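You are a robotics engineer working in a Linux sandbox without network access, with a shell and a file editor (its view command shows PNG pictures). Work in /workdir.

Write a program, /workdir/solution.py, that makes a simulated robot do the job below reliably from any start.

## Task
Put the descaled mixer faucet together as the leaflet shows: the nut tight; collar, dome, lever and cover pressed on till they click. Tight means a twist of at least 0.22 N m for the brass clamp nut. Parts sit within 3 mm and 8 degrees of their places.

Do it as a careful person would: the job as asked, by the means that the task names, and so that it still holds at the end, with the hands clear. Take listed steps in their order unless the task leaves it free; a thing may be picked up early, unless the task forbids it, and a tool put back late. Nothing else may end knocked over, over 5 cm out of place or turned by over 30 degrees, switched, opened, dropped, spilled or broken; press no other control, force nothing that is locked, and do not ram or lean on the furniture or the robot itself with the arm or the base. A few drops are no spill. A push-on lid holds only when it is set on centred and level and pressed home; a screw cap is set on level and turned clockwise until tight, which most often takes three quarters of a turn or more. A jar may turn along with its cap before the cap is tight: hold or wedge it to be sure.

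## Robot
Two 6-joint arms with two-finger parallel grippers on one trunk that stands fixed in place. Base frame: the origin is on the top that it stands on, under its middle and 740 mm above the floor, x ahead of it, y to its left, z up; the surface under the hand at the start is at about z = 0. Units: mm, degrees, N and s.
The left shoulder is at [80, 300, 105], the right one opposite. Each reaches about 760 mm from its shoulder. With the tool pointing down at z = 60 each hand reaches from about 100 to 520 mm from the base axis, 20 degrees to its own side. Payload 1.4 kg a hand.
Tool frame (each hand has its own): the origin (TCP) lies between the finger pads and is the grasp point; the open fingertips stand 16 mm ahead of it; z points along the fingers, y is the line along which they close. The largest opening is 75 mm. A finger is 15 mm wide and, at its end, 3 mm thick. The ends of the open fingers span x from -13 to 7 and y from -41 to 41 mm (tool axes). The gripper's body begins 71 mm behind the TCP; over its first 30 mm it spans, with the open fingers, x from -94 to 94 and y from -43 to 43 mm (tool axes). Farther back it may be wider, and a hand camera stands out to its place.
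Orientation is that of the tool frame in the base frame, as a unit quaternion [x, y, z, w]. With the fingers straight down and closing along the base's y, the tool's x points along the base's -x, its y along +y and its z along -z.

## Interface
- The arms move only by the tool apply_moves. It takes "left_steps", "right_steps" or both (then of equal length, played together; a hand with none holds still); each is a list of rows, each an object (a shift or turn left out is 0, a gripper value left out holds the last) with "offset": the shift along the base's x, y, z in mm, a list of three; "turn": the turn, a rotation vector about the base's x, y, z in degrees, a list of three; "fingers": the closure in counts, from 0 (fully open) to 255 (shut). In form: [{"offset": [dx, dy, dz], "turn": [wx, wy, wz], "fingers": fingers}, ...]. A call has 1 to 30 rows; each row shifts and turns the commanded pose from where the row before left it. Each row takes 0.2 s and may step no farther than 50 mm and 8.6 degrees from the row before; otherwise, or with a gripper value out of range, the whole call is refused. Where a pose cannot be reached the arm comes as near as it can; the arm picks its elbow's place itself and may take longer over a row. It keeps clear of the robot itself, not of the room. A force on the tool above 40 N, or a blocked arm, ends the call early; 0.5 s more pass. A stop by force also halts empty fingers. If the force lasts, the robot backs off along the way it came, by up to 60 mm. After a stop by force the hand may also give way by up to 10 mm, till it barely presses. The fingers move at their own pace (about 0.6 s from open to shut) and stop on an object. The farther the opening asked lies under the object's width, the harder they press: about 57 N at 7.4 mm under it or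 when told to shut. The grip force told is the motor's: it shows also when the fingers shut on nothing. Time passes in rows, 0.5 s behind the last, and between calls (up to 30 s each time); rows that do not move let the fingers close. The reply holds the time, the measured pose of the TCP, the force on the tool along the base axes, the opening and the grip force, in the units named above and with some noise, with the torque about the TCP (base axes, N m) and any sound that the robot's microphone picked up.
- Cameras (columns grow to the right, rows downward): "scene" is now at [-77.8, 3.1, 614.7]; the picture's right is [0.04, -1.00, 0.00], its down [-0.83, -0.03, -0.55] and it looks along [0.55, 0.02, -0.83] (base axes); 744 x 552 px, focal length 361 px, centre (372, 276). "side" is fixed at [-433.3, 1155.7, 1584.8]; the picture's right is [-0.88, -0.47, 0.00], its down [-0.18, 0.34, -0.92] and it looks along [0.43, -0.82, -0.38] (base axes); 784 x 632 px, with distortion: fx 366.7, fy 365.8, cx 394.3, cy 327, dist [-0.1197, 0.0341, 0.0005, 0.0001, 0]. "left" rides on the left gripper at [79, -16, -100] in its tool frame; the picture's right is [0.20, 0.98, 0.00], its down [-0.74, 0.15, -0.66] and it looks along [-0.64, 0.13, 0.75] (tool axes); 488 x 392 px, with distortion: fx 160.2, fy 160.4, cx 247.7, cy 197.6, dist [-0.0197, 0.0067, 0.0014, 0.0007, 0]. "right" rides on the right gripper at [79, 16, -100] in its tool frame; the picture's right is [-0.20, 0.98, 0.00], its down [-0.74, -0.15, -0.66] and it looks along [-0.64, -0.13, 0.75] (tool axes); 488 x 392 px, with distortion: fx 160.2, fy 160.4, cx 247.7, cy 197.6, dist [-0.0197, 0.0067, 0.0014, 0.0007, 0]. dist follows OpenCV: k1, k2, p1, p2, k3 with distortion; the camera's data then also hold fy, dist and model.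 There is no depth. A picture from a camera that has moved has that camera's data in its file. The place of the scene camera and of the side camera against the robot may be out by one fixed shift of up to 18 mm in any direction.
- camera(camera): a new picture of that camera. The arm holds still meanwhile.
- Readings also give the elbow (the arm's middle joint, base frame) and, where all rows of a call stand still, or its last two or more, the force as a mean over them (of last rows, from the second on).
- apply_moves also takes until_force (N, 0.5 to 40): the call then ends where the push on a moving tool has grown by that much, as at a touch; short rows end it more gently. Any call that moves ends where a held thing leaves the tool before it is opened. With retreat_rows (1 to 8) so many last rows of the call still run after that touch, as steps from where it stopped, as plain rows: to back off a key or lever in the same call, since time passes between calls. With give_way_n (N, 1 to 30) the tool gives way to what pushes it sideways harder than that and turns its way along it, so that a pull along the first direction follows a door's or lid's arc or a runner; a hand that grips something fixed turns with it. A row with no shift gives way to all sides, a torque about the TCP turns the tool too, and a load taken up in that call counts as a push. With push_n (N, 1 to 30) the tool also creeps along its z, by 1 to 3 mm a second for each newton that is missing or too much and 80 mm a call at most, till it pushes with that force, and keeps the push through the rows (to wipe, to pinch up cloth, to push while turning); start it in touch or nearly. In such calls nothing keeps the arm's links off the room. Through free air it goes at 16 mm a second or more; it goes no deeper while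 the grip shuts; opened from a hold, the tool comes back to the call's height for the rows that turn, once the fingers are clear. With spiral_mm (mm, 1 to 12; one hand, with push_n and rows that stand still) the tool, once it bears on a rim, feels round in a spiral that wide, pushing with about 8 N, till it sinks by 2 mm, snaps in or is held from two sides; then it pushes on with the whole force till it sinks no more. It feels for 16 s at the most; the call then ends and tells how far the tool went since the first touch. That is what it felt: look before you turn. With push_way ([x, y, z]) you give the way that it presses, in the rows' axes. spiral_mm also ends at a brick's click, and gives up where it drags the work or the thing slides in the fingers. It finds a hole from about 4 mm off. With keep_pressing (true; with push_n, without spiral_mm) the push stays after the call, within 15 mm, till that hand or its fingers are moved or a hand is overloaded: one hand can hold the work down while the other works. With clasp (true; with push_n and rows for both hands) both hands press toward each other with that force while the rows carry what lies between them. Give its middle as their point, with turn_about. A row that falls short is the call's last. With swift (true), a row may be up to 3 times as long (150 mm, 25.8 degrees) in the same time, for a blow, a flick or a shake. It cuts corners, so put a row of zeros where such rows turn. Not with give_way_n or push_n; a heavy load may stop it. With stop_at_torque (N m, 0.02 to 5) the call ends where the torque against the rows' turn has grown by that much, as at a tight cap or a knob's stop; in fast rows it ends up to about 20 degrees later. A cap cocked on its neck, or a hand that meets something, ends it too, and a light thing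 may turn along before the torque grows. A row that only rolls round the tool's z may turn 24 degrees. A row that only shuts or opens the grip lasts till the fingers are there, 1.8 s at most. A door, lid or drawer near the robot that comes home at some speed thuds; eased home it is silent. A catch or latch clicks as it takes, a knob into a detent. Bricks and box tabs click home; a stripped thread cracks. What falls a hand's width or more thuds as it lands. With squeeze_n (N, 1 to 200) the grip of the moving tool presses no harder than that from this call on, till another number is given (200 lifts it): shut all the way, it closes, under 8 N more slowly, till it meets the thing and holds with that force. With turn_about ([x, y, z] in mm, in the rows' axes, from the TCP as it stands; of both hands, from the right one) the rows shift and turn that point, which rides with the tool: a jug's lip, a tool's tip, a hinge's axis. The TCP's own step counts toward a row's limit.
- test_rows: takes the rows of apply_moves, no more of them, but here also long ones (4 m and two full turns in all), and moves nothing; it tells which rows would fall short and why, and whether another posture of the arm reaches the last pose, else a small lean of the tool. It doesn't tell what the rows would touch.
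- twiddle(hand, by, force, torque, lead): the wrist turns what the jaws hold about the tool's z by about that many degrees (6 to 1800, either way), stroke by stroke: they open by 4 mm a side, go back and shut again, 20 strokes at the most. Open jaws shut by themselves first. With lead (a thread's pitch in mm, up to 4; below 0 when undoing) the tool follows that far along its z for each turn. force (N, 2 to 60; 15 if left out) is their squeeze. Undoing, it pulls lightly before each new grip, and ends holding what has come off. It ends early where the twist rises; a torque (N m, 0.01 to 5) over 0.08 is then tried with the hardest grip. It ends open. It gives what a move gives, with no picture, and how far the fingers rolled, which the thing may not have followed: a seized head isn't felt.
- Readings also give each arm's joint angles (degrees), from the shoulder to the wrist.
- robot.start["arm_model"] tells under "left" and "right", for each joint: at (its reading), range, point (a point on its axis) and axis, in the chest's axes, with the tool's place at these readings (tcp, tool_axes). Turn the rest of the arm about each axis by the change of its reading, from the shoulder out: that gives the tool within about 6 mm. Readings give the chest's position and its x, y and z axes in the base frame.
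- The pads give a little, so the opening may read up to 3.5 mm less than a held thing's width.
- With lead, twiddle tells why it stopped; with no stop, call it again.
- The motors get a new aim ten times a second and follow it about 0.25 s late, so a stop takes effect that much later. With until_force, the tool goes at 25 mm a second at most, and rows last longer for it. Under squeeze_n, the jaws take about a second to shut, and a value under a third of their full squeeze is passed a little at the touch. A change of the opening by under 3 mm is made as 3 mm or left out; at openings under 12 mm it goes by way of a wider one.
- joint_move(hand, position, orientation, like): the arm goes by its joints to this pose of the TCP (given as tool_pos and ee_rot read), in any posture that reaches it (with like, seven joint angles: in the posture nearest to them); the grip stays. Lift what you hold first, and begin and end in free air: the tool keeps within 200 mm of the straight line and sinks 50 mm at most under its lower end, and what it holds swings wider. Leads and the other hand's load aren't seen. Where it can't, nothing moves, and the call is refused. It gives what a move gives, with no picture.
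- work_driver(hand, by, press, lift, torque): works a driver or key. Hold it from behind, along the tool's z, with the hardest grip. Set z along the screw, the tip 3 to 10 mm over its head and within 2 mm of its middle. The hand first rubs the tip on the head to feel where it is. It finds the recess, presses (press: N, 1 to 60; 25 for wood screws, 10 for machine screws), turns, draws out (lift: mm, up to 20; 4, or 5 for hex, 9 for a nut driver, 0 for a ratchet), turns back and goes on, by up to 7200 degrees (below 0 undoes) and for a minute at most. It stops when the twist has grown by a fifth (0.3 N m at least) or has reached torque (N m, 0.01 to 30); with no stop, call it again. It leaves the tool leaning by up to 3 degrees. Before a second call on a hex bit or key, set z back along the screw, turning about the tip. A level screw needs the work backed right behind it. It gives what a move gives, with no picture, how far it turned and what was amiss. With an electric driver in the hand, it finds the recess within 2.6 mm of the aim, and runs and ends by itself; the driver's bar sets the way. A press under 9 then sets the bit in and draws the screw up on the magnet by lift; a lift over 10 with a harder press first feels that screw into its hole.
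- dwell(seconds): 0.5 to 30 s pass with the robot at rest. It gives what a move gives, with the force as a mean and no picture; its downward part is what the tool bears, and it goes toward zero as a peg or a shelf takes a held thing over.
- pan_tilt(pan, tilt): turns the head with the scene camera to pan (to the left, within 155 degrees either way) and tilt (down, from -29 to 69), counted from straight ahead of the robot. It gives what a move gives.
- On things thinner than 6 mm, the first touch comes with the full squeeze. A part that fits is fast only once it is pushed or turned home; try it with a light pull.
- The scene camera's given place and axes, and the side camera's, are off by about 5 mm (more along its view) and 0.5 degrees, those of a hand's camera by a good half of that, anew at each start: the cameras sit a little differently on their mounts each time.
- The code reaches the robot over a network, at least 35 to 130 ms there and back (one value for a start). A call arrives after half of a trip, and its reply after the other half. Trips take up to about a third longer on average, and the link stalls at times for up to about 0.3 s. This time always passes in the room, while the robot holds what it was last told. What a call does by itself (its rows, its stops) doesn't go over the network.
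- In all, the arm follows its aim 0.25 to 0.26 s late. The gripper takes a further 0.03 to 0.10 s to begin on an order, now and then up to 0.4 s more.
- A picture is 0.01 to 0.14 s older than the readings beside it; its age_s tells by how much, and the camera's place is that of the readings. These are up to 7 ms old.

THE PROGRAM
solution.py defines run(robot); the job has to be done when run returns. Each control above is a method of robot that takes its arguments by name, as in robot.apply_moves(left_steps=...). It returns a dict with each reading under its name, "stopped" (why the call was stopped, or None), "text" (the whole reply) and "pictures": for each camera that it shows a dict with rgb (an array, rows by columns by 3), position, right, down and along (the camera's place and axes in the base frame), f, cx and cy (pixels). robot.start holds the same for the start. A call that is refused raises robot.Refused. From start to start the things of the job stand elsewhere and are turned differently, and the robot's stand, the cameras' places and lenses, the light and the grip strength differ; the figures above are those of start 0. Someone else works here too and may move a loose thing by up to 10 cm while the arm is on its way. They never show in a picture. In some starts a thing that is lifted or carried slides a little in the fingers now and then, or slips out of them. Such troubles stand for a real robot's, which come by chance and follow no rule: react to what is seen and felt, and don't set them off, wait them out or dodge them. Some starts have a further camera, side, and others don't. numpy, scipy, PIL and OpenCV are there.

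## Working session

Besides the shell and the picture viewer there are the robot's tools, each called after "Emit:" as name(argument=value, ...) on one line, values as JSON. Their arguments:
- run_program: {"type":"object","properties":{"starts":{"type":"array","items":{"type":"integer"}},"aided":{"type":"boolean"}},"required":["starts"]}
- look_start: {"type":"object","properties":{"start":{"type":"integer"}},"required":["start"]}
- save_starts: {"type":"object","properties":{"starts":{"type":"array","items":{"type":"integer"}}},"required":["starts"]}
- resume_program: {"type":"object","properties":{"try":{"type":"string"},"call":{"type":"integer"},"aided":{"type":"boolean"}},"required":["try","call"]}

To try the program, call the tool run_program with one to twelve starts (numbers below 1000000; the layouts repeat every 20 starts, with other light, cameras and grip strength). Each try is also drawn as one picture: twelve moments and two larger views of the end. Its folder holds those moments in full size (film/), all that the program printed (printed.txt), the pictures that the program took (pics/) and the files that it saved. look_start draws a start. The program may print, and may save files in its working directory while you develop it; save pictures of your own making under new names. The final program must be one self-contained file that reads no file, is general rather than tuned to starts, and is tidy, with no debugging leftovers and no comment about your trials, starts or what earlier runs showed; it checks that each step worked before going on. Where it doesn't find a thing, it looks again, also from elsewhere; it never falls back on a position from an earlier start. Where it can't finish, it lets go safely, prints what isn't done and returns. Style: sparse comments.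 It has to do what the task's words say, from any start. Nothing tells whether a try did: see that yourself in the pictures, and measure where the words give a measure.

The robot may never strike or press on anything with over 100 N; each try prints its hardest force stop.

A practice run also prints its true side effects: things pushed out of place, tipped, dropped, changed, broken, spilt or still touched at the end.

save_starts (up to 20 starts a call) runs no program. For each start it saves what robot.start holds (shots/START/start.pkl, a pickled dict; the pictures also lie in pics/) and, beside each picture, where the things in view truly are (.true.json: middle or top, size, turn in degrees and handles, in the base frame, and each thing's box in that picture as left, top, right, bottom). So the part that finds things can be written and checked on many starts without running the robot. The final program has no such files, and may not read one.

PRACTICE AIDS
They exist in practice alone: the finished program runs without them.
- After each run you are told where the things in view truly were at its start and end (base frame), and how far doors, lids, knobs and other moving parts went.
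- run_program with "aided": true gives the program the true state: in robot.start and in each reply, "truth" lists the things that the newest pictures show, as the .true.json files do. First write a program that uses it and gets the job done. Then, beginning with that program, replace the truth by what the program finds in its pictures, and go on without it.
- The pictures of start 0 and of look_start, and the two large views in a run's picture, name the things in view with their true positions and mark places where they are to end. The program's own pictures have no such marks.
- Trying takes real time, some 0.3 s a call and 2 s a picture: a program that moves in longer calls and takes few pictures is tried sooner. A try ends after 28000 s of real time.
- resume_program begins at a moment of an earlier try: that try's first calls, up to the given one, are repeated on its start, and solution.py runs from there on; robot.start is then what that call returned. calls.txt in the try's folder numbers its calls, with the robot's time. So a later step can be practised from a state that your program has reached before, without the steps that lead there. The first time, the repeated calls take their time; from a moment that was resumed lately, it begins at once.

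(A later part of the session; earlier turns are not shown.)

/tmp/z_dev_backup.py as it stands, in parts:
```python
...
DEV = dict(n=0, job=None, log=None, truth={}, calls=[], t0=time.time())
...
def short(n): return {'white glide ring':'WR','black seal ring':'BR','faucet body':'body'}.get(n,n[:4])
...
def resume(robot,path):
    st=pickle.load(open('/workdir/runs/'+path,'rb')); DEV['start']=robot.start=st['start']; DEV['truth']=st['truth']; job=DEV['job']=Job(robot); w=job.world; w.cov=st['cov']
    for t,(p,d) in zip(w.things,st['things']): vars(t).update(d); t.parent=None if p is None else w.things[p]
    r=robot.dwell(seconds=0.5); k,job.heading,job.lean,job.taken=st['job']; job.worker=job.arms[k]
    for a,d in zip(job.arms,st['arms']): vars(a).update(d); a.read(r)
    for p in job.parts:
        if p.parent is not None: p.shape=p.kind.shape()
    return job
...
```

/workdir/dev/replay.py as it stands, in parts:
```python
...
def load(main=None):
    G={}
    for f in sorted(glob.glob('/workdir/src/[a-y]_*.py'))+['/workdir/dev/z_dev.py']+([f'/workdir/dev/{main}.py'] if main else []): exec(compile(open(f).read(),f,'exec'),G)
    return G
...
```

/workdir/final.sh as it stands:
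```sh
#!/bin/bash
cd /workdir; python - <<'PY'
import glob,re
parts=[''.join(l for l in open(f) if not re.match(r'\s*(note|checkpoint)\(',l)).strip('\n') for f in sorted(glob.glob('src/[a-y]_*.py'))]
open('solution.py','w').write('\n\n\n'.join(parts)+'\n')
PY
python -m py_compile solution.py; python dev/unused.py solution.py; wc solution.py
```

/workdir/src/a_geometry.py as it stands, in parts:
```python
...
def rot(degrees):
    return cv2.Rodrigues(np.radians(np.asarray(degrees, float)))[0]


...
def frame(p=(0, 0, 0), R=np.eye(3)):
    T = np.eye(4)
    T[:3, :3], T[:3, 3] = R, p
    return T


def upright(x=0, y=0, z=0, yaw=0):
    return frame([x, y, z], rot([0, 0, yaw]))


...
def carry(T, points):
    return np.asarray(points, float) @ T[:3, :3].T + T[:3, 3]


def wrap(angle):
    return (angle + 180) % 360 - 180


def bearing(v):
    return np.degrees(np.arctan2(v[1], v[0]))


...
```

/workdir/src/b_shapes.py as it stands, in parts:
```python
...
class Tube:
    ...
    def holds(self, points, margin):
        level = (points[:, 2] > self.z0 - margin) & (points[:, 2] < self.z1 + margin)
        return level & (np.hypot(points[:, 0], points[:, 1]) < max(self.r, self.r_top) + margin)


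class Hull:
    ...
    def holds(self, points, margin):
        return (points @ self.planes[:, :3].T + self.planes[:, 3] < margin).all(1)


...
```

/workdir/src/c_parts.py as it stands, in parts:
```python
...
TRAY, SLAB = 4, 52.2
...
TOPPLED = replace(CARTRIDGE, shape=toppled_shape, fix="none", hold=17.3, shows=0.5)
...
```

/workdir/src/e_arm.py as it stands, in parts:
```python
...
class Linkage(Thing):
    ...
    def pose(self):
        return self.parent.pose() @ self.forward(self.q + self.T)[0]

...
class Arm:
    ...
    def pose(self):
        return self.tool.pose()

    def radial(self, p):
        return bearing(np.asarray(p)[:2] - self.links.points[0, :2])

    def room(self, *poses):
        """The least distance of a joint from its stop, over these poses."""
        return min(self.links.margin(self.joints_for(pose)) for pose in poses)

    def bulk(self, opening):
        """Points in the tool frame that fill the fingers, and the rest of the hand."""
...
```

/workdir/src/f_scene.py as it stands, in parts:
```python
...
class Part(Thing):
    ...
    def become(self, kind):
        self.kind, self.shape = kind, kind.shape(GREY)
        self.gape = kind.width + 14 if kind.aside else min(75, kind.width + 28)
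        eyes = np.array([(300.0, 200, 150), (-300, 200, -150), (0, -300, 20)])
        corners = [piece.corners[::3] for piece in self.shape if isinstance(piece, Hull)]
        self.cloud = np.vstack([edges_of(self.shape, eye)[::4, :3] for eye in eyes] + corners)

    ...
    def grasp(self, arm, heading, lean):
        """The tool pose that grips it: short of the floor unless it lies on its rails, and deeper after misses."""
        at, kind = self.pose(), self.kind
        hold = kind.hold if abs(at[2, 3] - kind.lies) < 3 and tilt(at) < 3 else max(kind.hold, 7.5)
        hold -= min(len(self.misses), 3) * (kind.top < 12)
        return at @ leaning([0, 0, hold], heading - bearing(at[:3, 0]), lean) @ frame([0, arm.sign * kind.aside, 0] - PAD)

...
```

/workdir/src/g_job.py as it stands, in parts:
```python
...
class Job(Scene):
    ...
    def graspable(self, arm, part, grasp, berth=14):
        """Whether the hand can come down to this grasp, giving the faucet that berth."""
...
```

```bash
cd /workdir; export OMP_NUM_THREADS=1; cat > dev/t40.py <<'EOF'
"""t40.py: why stand_up finds nothing."""
import sys,glob,pickle,time,re,collections; sys.path.insert(0,'/workdir/dev')
import replay; G=replay.load(); globals().update(G)
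DEV['log']=open('/dev/null','w')
def state(run,n):
    st,calls=pickle.load(open(f'/workdir/runs/{run}/calls.pkl','rb'))
    last=next(c[2] for c in calls[n-1::-1] if 'left_tool_pos' in c[2])
    class R:
        def dwell(s,**k): return last
        def test_rows(s,**k): return {'text':'every row is in reach'}
    f=f'{run}/ck_d{n}.pkl'; job=resume(R(),f); ck=pickle.load(open('/workdir/runs/'+f,'rb'))
    for t,(p,d) in zip(job.world.things,ck['things']): vars(t).update(d)
    cart=job.parts[6]; cart.become(TOPPLED); return job,cart
if __name__=='__main__':
  for run,n,spot in (('035_start304',67,(264.7,-329.5)),('035_start307',93,(227.5,-335.3)),('035_start313',186,(260.4,-282.4))):
    job,part=state(run,n); job.spots=[np.array(spot)]
    print(run,part.pose()[:3,3],bearing(part.pose()[:3,0]),[(short(p.name),p.pose()[:2,3].round()) for p in job.parts if p.present and p.kind.tray=='yellow'], job.trays['yellow'].pose()[:2,3], bearing(job.trays['yellow'].pose()[:3,0]))
    stem=bearing(part.pose()[:3,0]); arm=job.arms[0]
    for h in (stem,stem+180):
        print(' heading',round(wrap(h-arm.radial(part.pose()[:3,3]))),[(l,round(arm.room(part.grasp(arm,h,l))),int(job.graspable(arm,part,part.grasp(arm,h,l),10))) for l in (-36,-28,-20,-15,0,15,20,28,36)])
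        g=part.grasp(arm,h,0); f,hd=(carry(g,p) for p in arm.bulk(part.gape))
        print('   touch',[t.name for t in job.world.things if t.present and t.shape and t.name not in('tool','camera') and (t.holds(f,4) or t.holds(hd,7))],part.gape)
    others=[t for t in [job.body,*job.parts,*job.props.values()] if t.present and t is not part]
    for rest in (np.eye(4),frame([17.3,0,0],rot([0,-90,0]))@frame([48,0,0])):
        print(' free yaws',[y for y in range(0,360,30) if not any(t.holds(carry(upright(*spot,TRAY,y)@rest,part.cloud),20) for t in others)])
EOF
python dev/t40.py
```

```text
035_start304 [ 302.6 -282.2    4.2] 62.30862666916536 [('WR', array([ 356., -401.])), ('BR', array([ 359., -261.])), ('BR', array([ 440., -403.])), ('WR', array([ 446., -263.])), ('coll', array([ 272., -258.])), ('cart', array([ 303., -282.])), ('nut', array([ 267., -409.]))] [ 356.7 -330.3] 178.56383724382303
 heading 58 [(-36, 13, 0), (-28, 19, 0), (-20, 24, 0), (-15, 27, 0), (0, 35, 0), (15, 42, 0), (20, 43, 0), (28, 40, 0), (36, 37, 0)]
   touch ['collar'] 52.6
 heading -122 [(-36, 29, 0), (-28, 24, 0), (-20, 18, 0), (-15, 15, 0), (0, 4, 0), (15, -7, 0), (20, -11, 0), (28, -17, 0), (36, -23, 0)]
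   touch ['collar'] 52.6
 free yaws [0, 30, 150, 180, 330]
 free yaws [0, 30, 60, 90, 120, 150, 180, 210, 240, 270, 300, 330]
035_start307 [ 281.  -298.8    4. ] 30.741794452250076 [('WR', array([ 326., -402.])), ('BR', array([ 319., -262.])), ('BR', array([ 410., -397.])), ('WR', array([ 404., -257.])), ('coll', array([ 232., -266.])), ('cart', array([ 281., -299.])), ('nut', array([ 238., -416.]))] [ 321.6 -331.2] -176.96137478316345
 heading 30 [(-36, 10, 0), (-28, 16, 0), (-20, 22, 0), (-15, 26, 0), (0, 37, 0), (15, 39, 0), (20, 36, 0), (28, 30, 0), (36, 24, 0)]
   touch ['collar'] 52.6
 heading -150 [(-36, -4, 0), (-28, -9, 0), (-20, -14, 0), (-15, -18, 0), (0, -27, 0), (15, -35, 0), (20, -37, 0), (28, -41, 0), (36, -45, 0)]
   touch [] 52.6
 free yaws [0, 30, 150, 180]
 free yaws [0, 30, 60, 90, 120, 150, 180, 210, 240, 270, 300, 330]
035_start313 [ 304.1 -325.     4. ] -56.988248120861144 [('WR', array([ 352., -349.])), ('BR', array([ 436., -349.])), ('WR', array([ 437., -208.])), ('cart', array([ 304., -325.])), ('nut', array([ 263., -359.]))] [ 350.7 -278.8] -179.8819265330346
 heading -51 [(-36, 11, 0), (-28, 17, 0), (-20, 23, 0), (-15, 26, 0), (0, 36, 0), (15, 44, 0), (20, 43, 0), (28, 39, 0), (36, 35, 0)]
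   touch ['nut'] 52.6
 heading 129 [(-36, 20, 0), (-28, 15, 0), (-20, 10, 0), (-15, 6, 0), (0, -4, 0), (15, -14, 0), (20, -18, 0), (28, -23, 0), (36, -29, 0)]
   touch ['nut'] 52.6
 free yaws [0, 30, 150, 180, 210, 240, 270, 300, 330]
 free yaws [0, 30, 60, 90, 120, 150, 180, 210, 240, 270, 300, 330]
```

```bash
cd /workdir; ./final.sh; cp -r src old/src_036; cp solution.py old/solution_036.py
```

```text
unused local edges {'eye'}
never read: []
undefined: set()
long lines: []
 1792 10575 88044 solution.py
```

Emit:
run_program(starts=[320,321,322,323,324,325,326,327,328,329,330,331])

```text
start 320: the program ran to its end; ended at 1465 s after 908 calls; force stops 0; side effects: none; picture: runs/036_start320/film.png
truly, at the start (base frame, mm): faucet body middle [335.0, 11.0, 80.0], turned -115.0 degrees; white glide ring middle [446.0, -201.0, 15.0], turned -92.0 degrees; black seal ring middle [440.0, -341.0, 15.0], turned -92.0 degrees; swivel spout middle [370.0, 345.0, 39.0], turned -90.0 degrees; black seal ring middle [361.0, -197.0, 15.0], turned -92.0 degrees; white glide ring middle [355.0, -337.0, 15.0], turned -92.0 degrees; blue mixer cartridge middle [266.0, -269.0, 41.0], turned -2.0 degrees; chrome collar middle [274.0, -193.0, 10.0], turned -92.0 degrees; brass clamp nut middle [267.0, -343.0, 18.0], turned -92.0 degrees; chrome dome middle [451.0, 210.0, 21.0], turned -90.0 degrees; mixer lever middle [308.0, 255.0, 20.0], turned -90.0 degrees; grey screw cover middle [278.0, 192.0, 10.0], turned -90.0 degrees; orange tray middle [363.0, 280.0, 17.0], turned -90.0 degrees; yellow tray middle [358.0, -267.0, 6.0], turned -92.0 degrees; faucet leaflet middle [623.0, 303.0, 133.0], turned -92.0 degrees
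truly, at the end (base frame, mm): faucet body middle [335.0, 11.0, 80.0], turned -115.0 degrees; white glide ring middle [335.0, 10.0, 77.0], turned -58.0 degrees; black seal ring middle [335.0, 10.0, 82.0], turned -34.0 degrees; swivel spout middle [322.0, 81.0, 119.0], turned -170.0 degrees; black seal ring middle [335.0, 11.0, 128.0], turned -47.0 degrees; white glide ring middle [335.0, 11.0, 133.0], turned -37.0 degrees; blue mixer cartridge middle [333.0, 11.0, 163.0], turned -115.0 degrees; chrome collar middle [335.0, 11.0, 142.0], turned -82.0 degrees; brass clamp nut middle [335.0, 11.0, 163.0], turned -34.0 degrees; chrome dome middle [335.0, 11.0, 165.0], turned -124.0 degrees; mixer lever middle [305.0, 25.0, 199.0], turned -116.0 degrees; grey screw cover middle [278.0, 192.0, 10.0], turned -90.0 degrees; orange tray middle [363.0, 280.0, 17.0], turned -90.0 degrees; yellow tray middle [359.0, -267.0, 6.0], turned -92.0 degrees; faucet leaflet middle [623.0, 303.0, 133.0], turned -92.0 degrees
Setback: no grasp suits the cover.
Setback: no grasp suits the cover.
Setback: no grasp suits the cover.
Setback: no grasp suits the cover.
Setback: no grasp suits the cover.
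Setback: no grasp suits the cover.
Setback: no grasp suits the cover.
Setback: no grasp suits the cover.
Setback: no grasp suits the cover.
Setback: no grasp suits the cover.
Setback: no grasp suits the cover.
Setback: no grasp suits the cover.
Setback: no grasp suits the cover.
Setback: no grasp suits the cover.
Stopped: no grasp suits the cover. Not done: cover.

start 321: the program ran to its end; ended at 1257 s after 880 calls; force stops 0; side effects: none; picture: runs/036_start321/film.png
truly, at the start (base frame, mm): faucet body middle [387.0, -27.0, 80.0], turned -80.0 degrees; white glide ring middle [438.0, -251.0, 15.0], turned -84.0 degrees; black seal ring middle [453.0, -390.0, 15.0], turned -84.0 degrees; swivel spout middle [370.0, 295.0, 39.0], turned -90.0 degrees; black seal ring middle [353.0, -261.0, 15.0], turned -84.0 degrees; white glide ring middle [369.0, -400.0, 15.0], turned -84.0 degrees; blue mixer cartridge middle [270.0, -347.0, 41.0], turned 6.0 degrees; chrome collar middle [267.0, -270.0, 10.0], turned -84.0 degrees; brass clamp nut middle [282.0, -419.0, 18.0], turned -84.0 degrees; chrome dome middle [451.0, 160.0, 21.0], turned -90.0 degrees; mixer lever middle [308.0, 205.0, 20.0], turned -90.0 degrees; yellow tray middle [361.0, -330.0, 6.0], turned -84.0 degrees; orange tray middle [363.0, 230.0, 17.0], turned -90.0 degrees; faucet leaflet middle [620.0, 235.0, 133.0], turned -89.0 degrees; label feeder middle [366.0, 500.0, -262.0], turned -90.0 degrees
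truly, at the end (base frame, mm): faucet body middle [387.0, -27.0, 80.0], turned -80.0 degrees; white glide ring middle [386.0, -27.0, 133.0], turned -51.0 degrees; black seal ring middle [386.0, -27.0, 128.0], turned -28.0 degrees; swivel spout middle [335.0, 23.0, 119.0], turned -134.0 degrees; black seal ring middle [387.0, -27.0, 82.0], turned -50.0 degrees; white glide ring middle [387.0, -27.0, 77.0], turned -47.0 degrees; blue mixer cartridge middle [385.0, -27.0, 163.0], turned -80.0 degrees; chrome collar middle [387.0, -27.0, 142.0], turned -42.0 degrees; brass clamp nut middle [387.0, -27.0, 163.0], turned -31.0 degrees; chrome dome middle [387.0, -27.0, 165.0], turned -115.0 degrees; mixer lever middle [354.0, -31.0, 199.0], turned -82.0 degrees; grey screw cover middle [386.0, -27.0, 215.0], turned -70.0 degrees; yellow tray middle [361.0, -330.0, 6.0], turned -84.0 degrees; orange tray middle [363.0, 230.0, 17.0], turned -90.0 degrees; faucet leaflet middle [620.0, 235.0, 133.0], turned -89.0 degrees
Setback: the white glide ring slid in the grip.
The faucet is put together.

start 322: the program ran to its end; ended at 1246 s after 810 calls; force stops 0; side effects: none; picture: runs/036_start322/film.png
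truly, at the start (base frame, mm): faucet body middle [400.0, -20.0, 80.0], turned -78.0 degrees; white glide ring middle [478.0, -253.0, 15.0], turned -96.0 degrees; black seal ring middle [464.0, -392.0, 15.0], turned -96.0 degrees; swivel spout middle [370.0, 295.0, 39.0], turned -90.0 degrees; black seal ring middle [393.0, -244.0, 15.0], turned -96.0 degrees; white glide ring middle [379.0, -384.0, 15.0], turned -96.0 degrees; blue mixer cartridge middle [294.0, -311.0, 41.0], turned -6.0 degrees; chrome collar middle [307.0, -236.0, 10.0], turned -96.0 degrees; brass clamp nut middle [291.0, -385.0, 18.0], turned -96.0 degrees; chrome dome middle [451.0, 160.0, 21.0], turned -90.0 degrees; mixer lever middle [308.0, 205.0, 20.0], turned -90.0 degrees; grey screw cover middle [278.0, 142.0, 10.0], turned -90.0 degrees; yellow tray middle [386.0, -314.0, 6.0], turned -96.0 degrees; orange tray middle [363.0, 230.0, 17.0], turned -90.0 degrees; faucet leaflet middle [630.0, 236.0, 133.0], turned -89.0 degrees; address label middle [340.0, 500.0, -225.0], turned -90.0 degrees
truly, at the end (base frame, mm): faucet body middle [405.0, -27.0, 80.0], turned -77.0 degrees; white glide ring middle [405.0, -27.0, 77.0], turned -70.0 degrees; black seal ring middle [405.0, -27.0, 128.0], turned -38.0 degrees; swivel spout middle [359.0, 28.0, 119.0], turned -140.0 degrees; black seal ring middle [405.0, -27.0, 82.0], turned -59.0 degrees; white glide ring middle [405.0, -26.0, 133.0], turned -47.0 degrees; blue mixer cartridge middle [403.0, -27.0, 163.0], turned -78.0 degrees; chrome collar middle [405.0, -26.0, 141.0], turned -60.0 degrees; brass clamp nut middle [405.0, -27.0, 163.0], turned -55.0 degrees; chrome dome middle [405.0, -27.0, 165.0], turned -103.0 degrees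; mixer lever middle [372.0, -34.0, 199.0], turned -78.0 degrees; grey screw cover middle [405.0, -27.0, 215.0], turned -99.0 degrees; orange tray middle [364.0, 229.0, 17.0], turned -90.0 degrees; yellow tray middle [387.0, -314.0, 6.0], turned -96.0 degrees; faucet leaflet middle [630.0, 236.0, 133.0], turned -89.0 degrees
Setback: the right hand lost what it held.
Setback: the cover slid in the grip.
Setback: the cover is not where it was.
Setback: the grip missed the cover.
Setback: the cover slid in the grip.
The faucet is put together.

start 323: the program ran to its end; ended at 1122 s after 754 calls; force stops 0; side effects: none; picture: runs/036_start323/film.png
truly, at the start (base frame, mm): faucet body middle [302.0, -145.0, 80.0], turned -95.0 degrees; white glide ring middle [400.0, -333.0, 15.0], turned -79.0 degrees; black seal ring middle [428.0, -470.0, 15.0], turned -79.0 degrees; swivel spout middle [320.0, 195.0, 39.0], turned -90.0 degrees; black seal ring middle [317.0, -350.0, 15.0], turned -79.0 degrees; white glide ring middle [344.0, -487.0, 15.0], turned -79.0 degrees; blue mixer cartridge middle [242.0, -443.0, 41.0], turned 11.0 degrees; chrome collar middle [231.0, -367.0, 10.0], turned -79.0 degrees; brass clamp nut middle [260.0, -515.0, 18.0], turned -79.0 degrees; chrome dome middle [401.0, 60.0, 21.0], turned -90.0 degrees; mixer lever middle [258.0, 105.0, 20.0], turned -90.0 degrees; grey screw cover middle [228.0, 42.0, 10.0], turned -90.0 degrees; yellow tray middle [330.0, -419.0, 6.0], turned -79.0 degrees; orange tray middle [313.0, 130.0, 17.0], turned -90.0 degrees; faucet leaflet middle [565.0, 114.0, 133.0], turned -90.0 degrees
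truly, at the end (base frame, mm): faucet body middle [302.0, -145.0, 80.0], turned -95.0 degrees; white glide ring middle [302.0, -145.0, 133.0], turned -52.0 degrees; black seal ring middle [302.0, -145.0, 128.0], turned 30.0 degrees; swivel spout middle [266.0, -83.0, 119.0], turned -150.0 degrees; black seal ring middle [302.0, -145.0, 82.0], turned -31.0 degrees; white glide ring middle [302.0, -146.0, 77.0], turned -11.0 degrees; blue mixer cartridge middle [300.0, -145.0, 163.0], turned -96.0 degrees; chrome collar middle [302.0, -145.0, 142.0], turned -6.0 degrees; brass clamp nut middle [302.0, -145.0, 163.0], turned -13.0 degrees; chrome dome middle [302.0, -145.0, 165.0], turned -106.0 degrees; mixer lever middle [269.0, -142.0, 199.0], turned -95.0 degrees; grey screw cover middle [302.0, -145.0, 215.0], turned -73.0 degrees; yellow tray middle [331.0, -419.0, 6.0], turned -79.0 degrees; orange tray middle [313.0, 130.0, 17.0], turned -90.0 degrees; faucet leaflet middle [565.0, 114.0, 133.0], turned -90.0 degrees
Setback: the grip missed the black seal ring.
Setback: the right hand lost what it held.
Setback: the left hand finds no free way.
The faucet is put together.

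start 324: the program ran to its end; ended at 1175 s after 784 calls; force stops 0; side effects: none; picture: runs/036_start324/film.png
truly, at the start (base frame, mm): faucet body middle [357.0, -53.0, 80.0], turned -82.0 degrees; white glide ring middle [447.0, -252.0, 15.0], turned -90.0 degrees; black seal ring middle [448.0, -392.0, 15.0], turned -90.0 degrees; swivel spout middle [370.0, 295.0, 39.0], turned -90.0 degrees; black seal ring middle [362.0, -252.0, 15.0], turned -90.0 degrees; white glide ring middle [363.0, -392.0, 15.0], turned -90.0 degrees; blue mixer cartridge middle [270.0, -329.0, 41.0], turned 0.0 degrees; chrome collar middle [275.0, -253.0, 10.0], turned -90.0 degrees; brass clamp nut middle [275.0, -403.0, 18.0], turned -90.0 degrees; chrome dome middle [451.0, 160.0, 21.0], turned -90.0 degrees; mixer lever middle [308.0, 205.0, 20.0], turned -90.0 degrees; grey screw cover middle [278.0, 142.0, 10.0], turned -90.0 degrees; yellow tray middle [362.0, -322.0, 6.0], turned -90.0 degrees; orange tray middle [363.0, 230.0, 17.0], turned -90.0 degrees; faucet leaflet middle [618.0, 268.0, 133.0], turned -92.0 degrees; address label middle [340.0, 500.0, -225.0], turned -90.0 degrees
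truly, at the end (base frame, mm): faucet body middle [357.0, -53.0, 80.0], turned -82.0 degrees; white glide ring middle [356.0, -54.0, 133.0], turned -56.0 degrees; black seal ring middle [356.0, -53.0, 128.0], turned -25.0 degrees; swivel spout middle [309.0, -1.0, 119.0], turned -138.0 degrees; black seal ring middle [357.0, -53.0, 82.0], turned -50.0 degrees; white glide ring middle [357.0, -54.0, 77.0], turned -43.0 degrees; blue mixer cartridge middle [356.0, -54.0, 163.0], turned -83.0 degrees; chrome collar middle [357.0, -53.0, 142.0], turned -51.0 degrees; brass clamp nut middle [357.0, -53.0, 163.0], turned -35.0 degrees; chrome dome middle [357.0, -53.0, 165.0], turned -120.0 degrees; mixer lever middle [324.0, -58.0, 199.0], turned -83.0 degrees; grey screw cover middle [357.0, -54.0, 215.0], turned -64.0 degrees; yellow tray middle [363.0, -323.0, 6.0], turned -90.0 degrees; orange tray middle [363.0, 230.0, 17.0], turned -90.0 degrees; faucet leaflet middle [618.0, 268.0, 133.0], turned -92.0 degrees
Setback: the left hand lost what it held.
Setback: the lever is not where it was.
The faucet is put together.

start 325: the program ran to its end; ended at 964 s after 755 calls; force stops 0; side effects: none; picture: runs/036_start325/film.png
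truly, at the start (base frame, mm): faucet body middle [301.0, 66.0, 80.0], turned -102.0 degrees; white glide ring middle [364.0, -155.0, 15.0], turned -90.0 degrees; black seal ring middle [363.0, -295.0, 15.0], turned -90.0 degrees; swivel spout middle [272.0, 393.0, 39.0], turned -90.0 degrees; black seal ring middle [279.0, -155.0, 15.0], turned -90.0 degrees; white glide ring middle [278.0, -295.0, 15.0], turned -90.0 degrees; blue mixer cartridge middle [187.0, -231.0, 41.0], turned 0.0 degrees; chrome collar middle [192.0, -155.0, 10.0], turned -90.0 degrees; brass clamp nut middle [190.0, -305.0, 18.0], turned -90.0 degrees; chrome dome middle [352.0, 258.0, 21.0], turned -90.0 degrees; mixer lever middle [209.0, 303.0, 20.0], turned -90.0 degrees; faucet leaflet middle [531.0, 362.0, 133.0], turned -90.0 degrees; yellow tray middle [279.0, -225.0, 6.0], turned -90.0 degrees; orange tray middle [264.0, 328.0, 17.0], turned -90.0 degrees
truly, at the end (base frame, mm): faucet body middle [301.0, 66.0, 80.0], turned -102.0 degrees; white glide ring middle [300.0, 66.0, 133.0], turned -58.0 degrees; black seal ring middle [301.0, 66.0, 82.0], turned -24.0 degrees; swivel spout middle [272.0, 131.0, 119.0], turned -156.0 degrees; black seal ring middle [301.0, 66.0, 128.0], turned -64.0 degrees; white glide ring middle [300.0, 66.0, 77.0], turned -19.0 degrees; blue mixer cartridge middle [187.0, -231.0, 41.0], turned -1.0 degrees; chrome collar middle [186.0, -41.0, 6.0], turned -81.0 degrees; brass clamp nut middle [190.0, -305.0, 18.0], turned -90.0 degrees; chrome dome middle [352.0, 258.0, 21.0], turned -90.0 degrees; mixer lever middle [209.0, 303.0, 20.0], turned -90.0 degrees; grey screw cover middle [179.0, 240.0, 10.0], turned -90.0 degrees; orange tray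 middle [264.0, 328.0, 17.0], turned -90.0 degrees; yellow tray middle [279.0, -225.0, 6.0], turned -90.0 degrees; faucet leaflet middle [531.0, 362.0, 133.0], turned -90.0 degrees
Setback: the spout does not point the right way.
Setback: the right hand lost what it held.
Setback: the collar is not where it was.
Setback: the collar is not where it was.
Setback: the collar is not where it was.
Setback: the collar is not where it was.
Setback: the collar is not where it was.
Setback: the collar is not where it was.
Setback: the collar is not where it was.
Setback: the collar is not where it was.
Setback: the collar is not where it was.
Setback: the collar is not where it was.
Setback: the collar is not where it was.
Setback: the collar is not where it was.
Setback: the collar is not where it was.
Stopped: the collar is not where it was. Not done: collar, cartridge, nut, dome, lever, cover.

start 326: the program ran to its end; ended at 1476 s after 930 calls; force stops 0; side effects: none; picture: runs/036_start326/film.png
truly, at the start (base frame, mm): faucet body middle [318.0, 37.0, 80.0], turned -95.0 degrees; white glide ring middle [389.0, -142.0, 15.0], turned -88.0 degrees; black seal ring middle [395.0, -282.0, 15.0], turned -88.0 degrees; swivel spout middle [320.0, 395.0, 39.0], turned -90.0 degrees; black seal ring middle [305.0, -145.0, 15.0], turned -88.0 degrees; white glide ring middle [310.0, -285.0, 15.0], turned -88.0 degrees; blue mixer cartridge middle [215.0, -225.0, 41.0], turned 2.0 degrees; chrome collar middle [218.0, -148.0, 10.0], turned -88.0 degrees; brass clamp nut middle [222.0, -298.0, 18.0], turned -88.0 degrees; chrome dome middle [401.0, 260.0, 21.0], turned -90.0 degrees; mixer lever middle [258.0, 305.0, 20.0], turned -90.0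 degrees; orange tray middle [313.0, 330.0, 17.0], turned -90.0 degrees; yellow tray middle [307.0, -215.0, 6.0], turned -88.0 degrees; faucet leaflet middle [586.0, 373.0, 133.0], turned -90.0 degrees
truly, at the end (base frame, mm): faucet body middle [318.0, 37.0, 80.0], turned -95.0 degrees; white glide ring middle [318.0, 37.0, 77.0], turned -61.0 degrees; black seal ring middle [318.0, 37.0, 82.0], turned -34.0 degrees; swivel spout middle [281.0, 98.0, 119.0], turned -149.0 degrees; black seal ring middle [318.0, 37.0, 128.0], turned -61.0 degrees; white glide ring middle [318.0, 38.0, 133.0], turned -37.0 degrees; blue mixer cartridge middle [215.0, -225.0, 41.0], turned 2.0 degrees; chrome collar middle [218.0, -148.0, 10.0], turned -88.0 degrees; brass clamp nut middle [222.0, -298.0, 18.0], turned -88.0 degrees; chrome dome middle [401.0, 260.0, 21.0], turned -90.0 degrees; mixer lever middle [258.0, 305.0, 20.0], turned -90.0 degrees; grey screw cover middle [228.0, 242.0, 10.0], turned -90.0 degrees; orange tray middle [313.0, 330.0, 17.0], turned -90.0 degrees; yellow tray middle [307.0, -215.0, 6.0], turned -88.0 degrees; faucet leaflet middle [586.0, 373.0, 133.0], turned -90.0 degrees
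Setback: the collar is nowhere to be seen.
Setback: the collar is nowhere to be seen.
Setback: the collar is nowhere to be seen.
Setback: the collar is nowhere to be seen.
Setback: the collar is nowhere to be seen.
Setback: the collar is nowhere to be seen.
Setback: the collar is nowhere to be seen.
Setback: the collar is nowhere to be seen.
Setback: the collar is nowhere to be seen.
Setback: the collar is nowhere to be seen.
Setback: the collar is nowhere to be seen.
Setback: the collar is nowhere to be seen.
Setback: the collar is nowhere to be seen.
Setback: the collar is nowhere to be seen.
Stopped: the collar is nowhere to be seen. Not done: collar, cartridge, nut, dome, lever, cover.

start 327: the program ran to its end; ended at 1119 s after 768 calls; force stops 0; side effects: none; picture: runs/036_start327/film.png
truly, at the start (base frame, mm): faucet body middle [286.0, -44.0, 80.0], turned -104.0 degrees; white glide ring middle [416.0, -244.0, 15.0], turned -85.0 degrees; black seal ring middle [427.0, -384.0, 15.0], turned -85.0 degrees; swivel spout middle [321.0, 298.0, 39.0], turned -91.0 degrees; black seal ring middle [331.0, -251.0, 15.0], turned -85.0 degrees; white glide ring middle [343.0, -391.0, 15.0], turned -85.0 degrees; blue mixer cartridge middle [246.0, -335.0, 41.0], turned 5.0 degrees; chrome collar middle [245.0, -258.0, 10.0], turned -85.0 degrees; brass clamp nut middle [256.0, -408.0, 18.0], turned -85.0 degrees; chrome dome middle [400.0, 162.0, 21.0], turned -91.0 degrees; mixer lever middle [258.0, 209.0, 20.0], turned -91.0 degrees; yellow tray middle [337.0, -321.0, 6.0], turned -85.0 degrees; orange tray middle [313.0, 233.0, 17.0], turned -91.0 degrees; faucet leaflet middle [563.0, 240.0, 133.0], turned -90.0 degrees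; address label middle [290.0, 500.0, -225.0], turned -90.0 degrees; label feeder middle [316.0, 500.0, -262.0], turned -90.0 degrees
truly, at the end (base frame, mm): faucet body middle [286.0, -44.0, 80.0], turned -104.0 degrees; white glide ring middle [285.0, -43.0, 133.0], turned -44.0 degrees; black seal ring middle [286.0, -44.0, 128.0], turned -17.0 degrees; swivel spout middle [261.0, 23.0, 119.0], turned -160.0 degrees; black seal ring middle [286.0, -44.0, 82.0], turned -38.0 degrees; white glide ring middle [286.0, -44.0, 77.0], turned 5.0 degrees; blue mixer cartridge middle [284.0, -44.0, 163.0], turned -105.0 degrees; chrome collar middle [286.0, -44.0, 142.0], turned -28.0 degrees; brass clamp nut middle [286.0, -44.0, 163.0], turned -17.0 degrees; chrome dome middle [286.0, -44.0, 165.0], turned -138.0 degrees; mixer lever middle [253.0, -35.0, 199.0], turned -106.0 degrees; grey screw cover middle [285.0, -44.0, 215.0], turned -88.0 degrees; yellow tray middle [337.0, -321.0, 6.0], turned -85.0 degrees; orange tray middle [313.0, 233.0, 17.0], turned -91.0 degrees; faucet leaflet middle [563.0, 240.0, 133.0], turned -90.0 degrees
Setback: the dome is not where it was.
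The faucet is put together.

start 328: the program ran to its end; ended at 1310 s after 841 calls; force stops 0; side effects: none; picture: runs/036_start328/film.png
truly, at the start (base frame, mm): faucet body middle [307.0, 65.0, 80.0], turned -69.0 degrees; white glide ring middle [391.0, -149.0, 15.0], turned -82.0 degrees; black seal ring middle [410.0, -288.0, 15.0], turned -82.0 degrees; swivel spout middle [320.0, 395.0, 39.0], turned -90.0 degrees; black seal ring middle [307.0, -161.0, 15.0], turned -82.0 degrees; white glide ring middle [326.0, -299.0, 15.0], turned -82.0 degrees; blue mixer cartridge middle [226.0, -249.0, 41.0], turned 8.0 degrees; chrome collar middle [220.0, -173.0, 10.0], turned -82.0 degrees; brass clamp nut middle [240.0, -321.0, 18.0], turned -82.0 degrees; chrome dome middle [401.0, 260.0, 21.0], turned -90.0 degrees; mixer lever middle [258.0, 305.0, 20.0], turned -90.0 degrees; orange tray middle [313.0, 330.0, 17.0], turned -90.0 degrees; yellow tray middle [316.0, -230.0, 6.0], turned -82.0 degrees; faucet leaflet middle [568.0, 336.0, 133.0], turned -91.0 degrees
truly, at the end (base frame, mm): faucet body middle [307.0, 65.0, 80.0], turned -69.0 degrees; white glide ring middle [308.0, 65.0, 77.0], turned -51.0 degrees; black seal ring middle [308.0, 65.0, 82.0], turned 12.0 degrees; swivel spout middle [248.0, 104.0, 119.0], turned -123.0 degrees; black seal ring middle [307.0, 65.0, 128.0], turned -56.0 degrees; white glide ring middle [307.0, 65.0, 133.0], turned -26.0 degrees; blue mixer cartridge middle [226.0, -249.0, 41.0], turned 8.0 degrees; chrome collar middle [220.0, -173.0, 10.0], turned -82.0 degrees; brass clamp nut middle [240.0, -321.0, 18.0], turned -82.0 degrees; chrome dome middle [401.0, 260.0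, 21.0], turned -90.0 degrees; mixer lever middle [258.0, 305.0, 20.0], turned -90.0 degrees; grey screw cover middle [228.0, 242.0, 10.0], turned -90.0 degrees; orange tray middle [313.0, 330.0, 17.0], turned -90.0 degrees; yellow tray middle [316.0, -230.0, 6.0], turned -82.0 degrees; faucet leaflet middle [568.0, 336.0, 133.0], turned -91.0 degrees
Setback: the grip missed the black seal ring.
Setback: the collar is nowhere to be seen.
Setback: the collar is nowhere to be seen.
Setback: the collar is nowhere to be seen.
Setback: the collar is nowhere to be seen.
Setback: the collar is nowhere to be seen.
Setback: the collar is nowhere to be seen.
Setback: the collar is nowhere to be seen.
Setback: the collar is nowhere to be seen.
Setback: the collar is nowhere to be seen.
Setback: the collar is nowhere to be seen.
Setback: the collar is nowhere to be seen.
Setback: the collar is nowhere to be seen.
Setback: the collar is nowhere to be seen.
Setback: the collar is nowhere to be seen.
Stopped: the collar is nowhere to be seen. Not done: collar, cartridge, nut, dome, lever, cover.

start 329: the program ran to its end; ended at 295 s after 211 calls; force stops 0; side effects: none; picture: runs/036_start329/film.png
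truly, at the start (base frame, mm): faucet body middle [350.0, 3.0, 80.0], turned -114.0 degrees; white glide ring middle [462.0, -222.0, 15.0], turned -98.0 degrees; black seal ring middle [443.0, -361.0, 15.0], turned -98.0 degrees; swivel spout middle [370.0, 345.0, 39.0], turned -90.0 degrees; black seal ring middle [378.0, -210.0, 15.0], turned -98.0 degrees; white glide ring middle [359.0, -349.0, 15.0], turned -98.0 degrees; blue mixer cartridge middle [277.0, -273.0, 41.0], turned -8.0 degrees; chrome collar middle [292.0, -198.0, 10.0], turned -98.0 degrees; brass clamp nut middle [270.0, -347.0, 18.0], turned -98.0 degrees; chrome dome middle [451.0, 210.0, 21.0], turned -90.0 degrees; mixer lever middle [308.0, 255.0, 20.0], turned -90.0 degrees; grey screw cover middle [278.0, 192.0, 10.0], turned -90.0 degrees; orange tray middle [363.0, 280.0, 17.0], turned -90.0 degrees; yellow tray middle [369.0, -280.0, 6.0], turned -98.0 degrees; faucet leaflet middle [627.0, 306.0, 133.0], turned -89.0 degrees; address label middle [340.0, 550.0, -225.0], turned -90.0 degrees
truly, at the end (base frame, mm): faucet body middle [350.0, 3.0, 80.0], turned -114.0 degrees; white glide ring middle [351.0, 3.0, 78.0], turned -64.0 degrees; black seal ring middle [350.0, 3.0, 83.0], turned -45.0 degrees; swivel spout middle [372.0, 343.0, 39.0], turned -88.0 degrees; black seal ring middle [378.0, -210.0, 15.0], turned -98.0 degrees; white glide ring middle [359.0, -349.0, 15.0], turned -98.0 degrees; blue mixer cartridge middle [277.0, -273.0, 41.0], turned -8.0 degrees; chrome collar middle [292.0, -198.0, 10.0], turned -98.0 degrees; brass clamp nut middle [270.0, -347.0, 18.0], turned -98.0 degrees; chrome dome middle [451.0, 210.0, 21.0], turned -90.0 degrees; mixer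 lever middle [308.0, 255.0, 20.0], turned -90.0 degrees; grey screw cover middle [278.0, 192.0, 10.0], turned -90.0 degrees; orange tray middle [363.0, 280.0, 17.0], turned -90.0 degrees; yellow tray middle [369.0, -280.0, 6.0], turned -98.0 degrees; faucet leaflet middle [627.0, 306.0, 133.0], turned -89.0 degrees
Setback: the right hand finds no free way.
Setback: the right hand finds no free way.
Setback: the right hand finds no free way.
Setback: the right hand finds no free way.
Setback: the right hand finds no free way.
Setback: the right hand finds no free way.
Setback: the right hand finds no free way.
Setback: the right hand finds no free way.
Setback: the right hand finds no free way.
Setback: the right hand finds no free way.
Setback: the right hand finds no free way.
Setback: the right hand finds no free way.
Setback: the right hand finds no free way.
Setback: the right hand finds no free way.
Stopped: the right hand finds no free way. Not done: spout, black seal ring, white glide ring, collar, cartridge, nut, dome, lever, cover.

start 330: the program ran to its end; ended at 1900 s after 1288 calls; force stops 0; side effects: none; picture: runs/036_start330/film.png
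truly, at the start (base frame, mm): faucet body middle [376.0, -4.0, 80.0], turned -85.0 degrees; white glide ring middle [482.0, -216.0, 15.0], turned -94.0 degrees; black seal ring middle [472.0, -356.0, 15.0], turned -94.0 degrees; swivel spout middle [370.0, 345.0, 39.0], turned -90.0 degrees; black seal ring middle [397.0, -210.0, 15.0], turned -94.0 degrees; white glide ring middle [387.0, -350.0, 15.0], turned -94.0 degrees; blue mixer cartridge middle [300.0, -280.0, 41.0], turned -4.0 degrees; chrome collar middle [310.0, -204.0, 10.0], turned -94.0 degrees; brass clamp nut middle [299.0, -354.0, 18.0], turned -94.0 degrees; chrome dome middle [451.0, 210.0, 21.0], turned -90.0 degrees; mixer lever middle [308.0, 255.0, 20.0], turned -90.0 degrees; yellow tray middle [392.0, -280.0, 6.0], turned -94.0 degrees; orange tray middle [363.0, 280.0, 17.0], turned -90.0 degrees; faucet leaflet middle [618.0, 279.0, 133.0], turned -92.0 degrees
truly, at the end (base frame, mm): faucet body middle [297.0, -1.0, 80.0], turned -85.0 degrees; white glide ring middle [298.0, -1.0, 77.0], turned -54.0 degrees; black seal ring middle [297.0, -1.0, 128.0], turned -29.0 degrees; swivel spout middle [252.0, 54.0, 119.0], turned -141.0 degrees; black seal ring middle [298.0, -1.0, 82.0], turned -51.0 degrees; white glide ring middle [297.0, 0.0, 133.0], turned -33.0 degrees; blue mixer cartridge middle [296.0, -1.0, 163.0], turned -86.0 degrees; chrome collar middle [297.0, -1.0, 142.0], turned -69.0 degrees; brass clamp nut middle [297.0, -1.0, 163.0], turned -42.0 degrees; chrome dome middle [297.0, -1.0, 165.0], turned -122.0 degrees; mixer lever middle [264.0, -4.0, 199.0], turned -85.0 degrees; grey screw cover middle [297.0, -1.0, 215.0], turned -108.0 degrees; orange tray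 middle [373.0, 268.0, 17.0], turned -83.0 degrees; yellow tray middle [393.0, -280.0, 6.0], turned -94.0 degrees; faucet leaflet middle [621.0, 280.0, 133.0], turned -91.0 degrees
Setback: the left hand finds no free way.
Setback: no grasp suits the spout.
Setback: no grasp suits the spout.
Setback: no grasp suits the spout.
Setback: no grasp suits the spout.
Setback: no grasp suits the spout.
Setback: the grip missed the spout.
Setback: the grip missed the spout.
Setback: the right hand lost what it held.
Setback: the lever is not where it was.
Setback: the cover is not where it was.
The faucet is put together.

start 331: the program ran to its end; ended at 1177 s after 812 calls; force stops 0; side effects: none; picture: runs/036_start331/film.png
truly, at the start (base frame, mm): faucet body middle [347.0, -35.0, 80.0], turned -72.0 degrees; white glide ring middle [437.0, -245.0, 15.0], turned -83.0 degrees; black seal ring middle [455.0, -384.0, 15.0], turned -83.0 degrees; swivel spout middle [370.0, 295.0, 39.0], turned -90.0 degrees; black seal ring middle [353.0, -255.0, 15.0], turned -83.0 degrees; white glide ring middle [371.0, -394.0, 15.0], turned -83.0 degrees; blue mixer cartridge middle [271.0, -343.0, 41.0], turned 7.0 degrees; chrome collar middle [267.0, -267.0, 10.0], turned -83.0 degrees; brass clamp nut middle [285.0, -415.0, 18.0], turned -83.0 degrees; chrome dome middle [451.0, 160.0, 21.0], turned -90.0 degrees; mixer lever middle [308.0, 205.0, 20.0], turned -90.0 degrees; orange tray middle [363.0, 230.0, 17.0], turned -90.0 degrees; yellow tray middle [362.0, -325.0, 6.0], turned -83.0 degrees; faucet leaflet middle [616.0, 217.0, 133.0], turned -88.0 degrees
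truly, at the end (base frame, mm): faucet body middle [279.0, 10.0, 80.0], turned -77.0 degrees; white glide ring middle [278.0, 11.0, 133.0], turned -38.0 degrees; black seal ring middle [279.0, 10.0, 128.0], turned -13.0 degrees; swivel spout middle [226.0, 58.0, 119.0], turned -132.0 degrees; black seal ring middle [279.0, 10.0, 82.0], turned -35.0 degrees; white glide ring middle [279.0, 10.0, 77.0], turned 10.0 degrees; blue mixer cartridge middle [277.0, 10.0, 163.0], turned -78.0 degrees; chrome collar middle [279.0, 10.0, 142.0], turned -29.0 degrees; brass clamp nut middle [279.0, 10.0, 163.0], turned -13.0 degrees; chrome dome middle [279.0, 10.0, 165.0], turned -128.0 degrees; mixer lever middle [246.0, 3.0, 199.0], turned -76.0 degrees; grey screw cover middle [278.0, 11.0, 215.0], turned -92.0 degrees; yellow tray middle [362.0, -325.0, 6.0], turned -83.0 degrees; orange tray middle [365.0, 238.0, 17.0], turned -90.0 degrees; faucet leaflet middle [616.0, 217.0, 133.0], turned -88.0 degrees
Setback: the left hand met something.
The faucet is put together.
```

```bash
cd /workdir; head -c 1500 runs/036_start329/calls.txt; echo; ls runs/036_start329 runs/036_start329/pics | head -20; ls runs/036_start329/pics | wc -l; tail -n 45 runs/036_start329/calls.txt | cut -c1-200
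```

```text
1 1.9 s apply_moves
2 2.0 s camera
3 3.8 s apply_moves
4 3.9 s camera
5 4.1 s test_rows
6 4.2 s test_rows
7 7.5 s apply_moves
8 7.6 s camera
9 10.0 s test_rows
10 10.1 s test_rows
11 11.9 s apply_moves
12 12.0 s camera
13 12.2 s test_rows
14 12.3 s test_rows
15 15.0 s apply_moves
16 15.1 s camera
17 15.3 s test_rows
18 15.4 s test_rows
19 18.3 s apply_moves
20 18.4 s camera
21 19.6 s test_rows
22 19.7 s test_rows
23 21.4 s apply_moves
24 21.5 s camera
25 24.0 s test_rows
26 24.1 s test_rows
27 25.9 s apply_moves
28 26.0 s camera
29 26.8 s test_rows
30 26.9 s test_rows
31 29.4 s apply_moves
32 29.5 s camera
33 30.3 s test_rows
34 30.4 s test_rows
35 32.6 s apply_moves
36 32.8 s camera
37 33.7 s test_rows
38 33.9 s test_rows
39 36.5 s apply_moves
40 36.7 s camera
41 38.1 s test_rows
42 38.2 s test_rows
43 39.9 s apply_moves
44 40.0 s camera
45 43.8 s test_rows
46 43.9 s test_rows
47 44.1 s test_rows
48 46.9 s apply_moves
49 47.1 s test_rows
50 50.4 s apply_moves
51 50.5 s camera
52 51.6 s apply_moves
53 53.9 s apply_moves
54 55.3 s apply_moves
55 56.7 s apply_moves
56 56.8 s camera
57 58.2 s apply_moves
58 59.8 s apply_moves
59 61.2 s apply_moves
60 62.7 s apply_moves
61 64.1 s apply_moves
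62 65.5 s apply_moves
63 67.6 s apply_moves
64 70.0 s apply_moves
65 70.1 s camera
66 71.3 s test_rows
67 75.5 s apply_moves
68 75.7 s camera
69 75.8 s camera
70 78.2 s apply_moves
71 79.7 s apply_moves
72 81.1 s apply_moves
73 82.7 s apply_moves
74 84.3 s apply_moves
75 84.5 s camera
76 84.6
runs/036_start329:
calls.txt
film
film.png
pics
printed.txt
solution.py

runs/036_start329/pics:
000_left.json
000_left.png
000_right.json
000_right.png
000_scene.json
000_scene.png
000_side.json
000_side.png
002_right.json
002_right.png
004_left.json
82
167 223.2 s apply_moves
168 225.7 s apply_moves
169 228.4 s apply_moves
170 229.2 s apply_moves
171 231.8 s apply_moves
172 234.5 s apply_moves
173 235.3 s apply_moves
174 238.0 s apply_moves
175 239.8 s apply_moves
176 240.6 s apply_moves
177 243.3 s apply_moves
178 244.7 s apply_moves
179 245.5 s apply_moves
180 248.1 s apply_moves
181 249.5 s apply_moves
182 250.3 s apply_moves
183 252.9 s apply_moves
184 254.3 s apply_moves
185 255.2 s apply_moves
186 257.7 s apply_moves
187 259.1 s apply_moves
188 259.9 s apply_moves
189 262.4 s apply_moves
190 263.8 s apply_moves
191 264.6 s apply_moves
192 267.1 s apply_moves
193 268.5 s apply_moves
194 269.3 s apply_moves
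195 271.9 s apply_moves
196 273.3 s apply_moves
197 274.1 s apply_moves
198 276.6 s apply_moves
199 278.1 s apply_moves
200 278.9 s apply_moves
201 281.3 s apply_moves
202 282.8 s apply_moves
203 283.6 s apply_moves
204 286.0 s apply_moves
205 287.4 s apply_moves
206 288.3 s apply_moves
207 289.1 s apply_moves
208 290.7 s apply_moves
209 291.5 s apply_moves
210 292.1 s test_rows
211 295.0 s apply_moves
```

```bash
cd /workdir; diff <(cat old/src_032/[a-f]_*.py) <(cat src/[a-f]_*.py) | grep -E '^[<>]' | cut -c1-200 | grep '^<'; echo ======; diff old/src_032/g_job.py src/g_job.py | grep -E '^<' | cut -c1-200
```

```text
< class Unseen(Setback):
<     """A part that was put on the faucet is not seen there."""
< 
< 
< def pipe(start, end, r, look=None):
<     return Hull((ends[:, None] + ring).reshape(-1, 3), look, 4)
<     Kind("cartridge", cartridge_shape, "yellow", "into", "key", 127.7, 24.6, 46.5, 50.2, 0.42, 15, squeeze=30, turn=0),
< WRIST = 3
<         return -np.inf if q is None else np.minimum(q - self.range[:, 0], self.range[:, 1] - q).min()
<         for _ in range(5):
<             if np.linalg.norm((carry(self.pose(), PAD) - carry(pose, PAD)) * [1, 1, plumb]) < within:
<         super().__init__(world, kind.name, kind.shape(GREY))
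<         self.kind = kind
<         self.astray = self.seen = self.fast = self.done = False
<         hold = kind.hold if abs(at[2, 3] - kind.lies) < 3 else max(kind.hold, 7.5)
<         return (self.locate_part if isinstance(thing, Part) else self.locate_anchor)(shot, thing, centre, span)
<             return np.hypot(*(pose - self.body.pose())[:2, 3]) > 35 and all(apart(pose, other)[0] > 28 for other in others)
<         kind, yaw, guesses = part.kind, bearing(part.pose()[:3, 0]), []
<             for pose in [pose for pose in shot.search(hub, [*centre, level], span, 3, [yaw]) if vacant(pose)][:3]:
<         return self.world.match([shot], [part], 0.12 + kind.shows / 2, guesses, anew=(8, 8, 0.3, 0.2, 0.2, 8),
<                                 sure=kind.shows, allowed=plausible)
<                     things = [thing for thing in things if not shot.met[thing]]
======
< # Doubts: of a part lying about, of a part just gripped, and of one that may have slid in the grip.
< LOOSE = (4, 4, 0.3, 0.1, 0.1, 3)
<             if any(piece.holds(fingers, 2.5).any() for piece in part.shape if isinstance(piece, Hull)):
<         """Turns a part where it stands, so that a grasp will suit the faucet."""
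<                 return self.set_down(arm, part, raised(arm.pose(), point[2] - part.pose()[2, 3]))
<         raise Setback(f"the {part.name} can't be turned")
<         plan = self.plan_grasp(part)
<         if not plan:
<             for arm in self.arms:
<                 self.withdraw(arm)
<             plan = self.plan_grasp(part)
<         for _ in range(3):
<             if not plan and part.kind.turn is not None:
<                 self.turn_on_tray(part)
<                 plan = self.plan_grasp(part)
<         if not plan:
<             raise Setback(f"no grasp suits the {part.name}")
<         return plan
<         part.put(None, part.pose(), LOOSE)
<             shot = self.look(arm, [self.trays[kind.tray]])
<             part.present = False
<         self.taken, held = (arm.pose(), part.pose()), inverse(arm.pose()) @ part.pose()
<     def set_down(self, arm, part, pose):
<         self.lay(part, self.taken[1][2, 3])
<         self.pick(part)
<         self.worker.clicked = False
<         swings = {arm: wrap(2 * (across - arm.radial(post))) / 2 for arm in self.arms}
<         part.seen = self.world.match(shots, [part], 0.9 * kind.shows, stuck, anew=(1.5, 1.5, 3, 5, 5, 2), sure=0.9 * kind.shows)
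<         note("released", part, shots, met=part.seen, fast=int(part.fast), lean=bearing(part.pose()[:3, 2]) - self.heading)
<         return part.seen and abs(self.standing(part)[2, 3] - kind.seat) < 2.8
<                 raise (Setback if part.seen else Unseen)(f"the {part.name} does not seat")
<         self.travel(arm, raised(pose, 50))
<         arm.settle(raised(pose, 25), 2)
<         self.set_down(arm, part, pose)
<             if self.off_axis(part) < 15:
<     def recover(self, part, trouble):
<             self.seek(part)
<         elif isinstance(trouble, Unseen):
<         for _ in range(9):
<                     self.recover(part, trouble)
```

```bash
cd /workdir; cat dev/p.py; for s in 320 325 326; do echo == $s; awk '{print $4}' runs/036_start$s/calls.txt | tail -n 70 | cut -c1-1 | tr -d '\n'; echo; ls runs/036_start$s/pics | grep png | tail -n 12 | tr '\n' ' '; done; cat runs/036_start329/pics/002_right.json | head -c 700
```

```text
"""p.py RUN [-c cols] [-s scale] [-k x,y,w,h] n...: contact sheet of the plain hand pictures (turned upright)."""
import sys,glob,cv2,numpy as np
a=sys.argv[1:]; run=a[0]; sc=1; cols=4; ims=[]; i=1; crop=(114,130,260,230)
while i<len(a):
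    if a[i] in('-s','-c','-r','-k'):
        v=a[i+1]
        if a[i]=='-s': sc=float(v)
        if a[i]=='-c': cols=int(v)
        if a[i]=='-r': run=v
        if a[i]=='-k': crop=[int(x) for x in v.split(',')]
        i+=2; continue
    f=glob.glob(f'/workdir/runs/{run}/pics/{int(a[i]):03d}_*.png')[0]; x,y,w,h=crop
    c=cv2.resize(cv2.imread(f)[::-1,::-1][y:y+h,x:x+w],None,fx=sc,fy=sc,interpolation=cv2.INTER_CUBIC); cv2.putText(c,f.split('/')[-1][:5],(3,14),0,.5,(0,0,255),1); ims.append(c); i+=1
h=max(i.shape[0] for i in ims);w=max(i.shape[1] for i in ims); out=np.zeros((h*-(-len(ims)//cols),w*min(cols,len(ims)),3),np.uint8)
for k,i in enumerate(ims): out[k//cols*h:k//cols*h+i.shape[0],k%cols*w:k%cols*w+i.shape[1]]=i
cv2.imwrite('/tmp/a.png',out)
== 320
ttacttactaaaattacttactaaaattacttactaaaattacttactaaaattacttactaaaaaaata
892_left.png 896_left.png 905_left.png 909_left.png 919_left.png 923_left.png 932_left.png 936_left.png 945_left.png 949_left.png 959_left.png 963_left.png == 325
tacttacaaattacttacttacaaattacttacttacttacaaattacttacttacttacaaaaaatata
746_right.png 753_right.png 757_right.png 761_right.png 769_right.png 773_right.png 777_right.png 781_right.png 788_right.png 792_right.png 796_right.png 800_right.png == 326
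cttacttacttacttacaaattacttacttacttacttacttacttacttacttacttacaaaaaatata
936_left.png 940_right.png 948_right.png 952_right.png 956_right.png 960_left.png 964_left.png 968_left.png 972_right.png 976_right.png 980_left.png 984_right.png {"position": [275.3, -277.0, 269.6], "right": [0.1985, 0.978, 0.0637], "down": [0.5238, -0.1607, 0.8365], "along": [0.8284, -0.1326, -0.5442], "f": 160.2, "cx": 247.7, "cy": 197.6, "fy": 160.4, "dist": [-0.0197, 0.0067, 0.0014, 0.0007, 0], "model": "radial", "age_s": 0.05}
```

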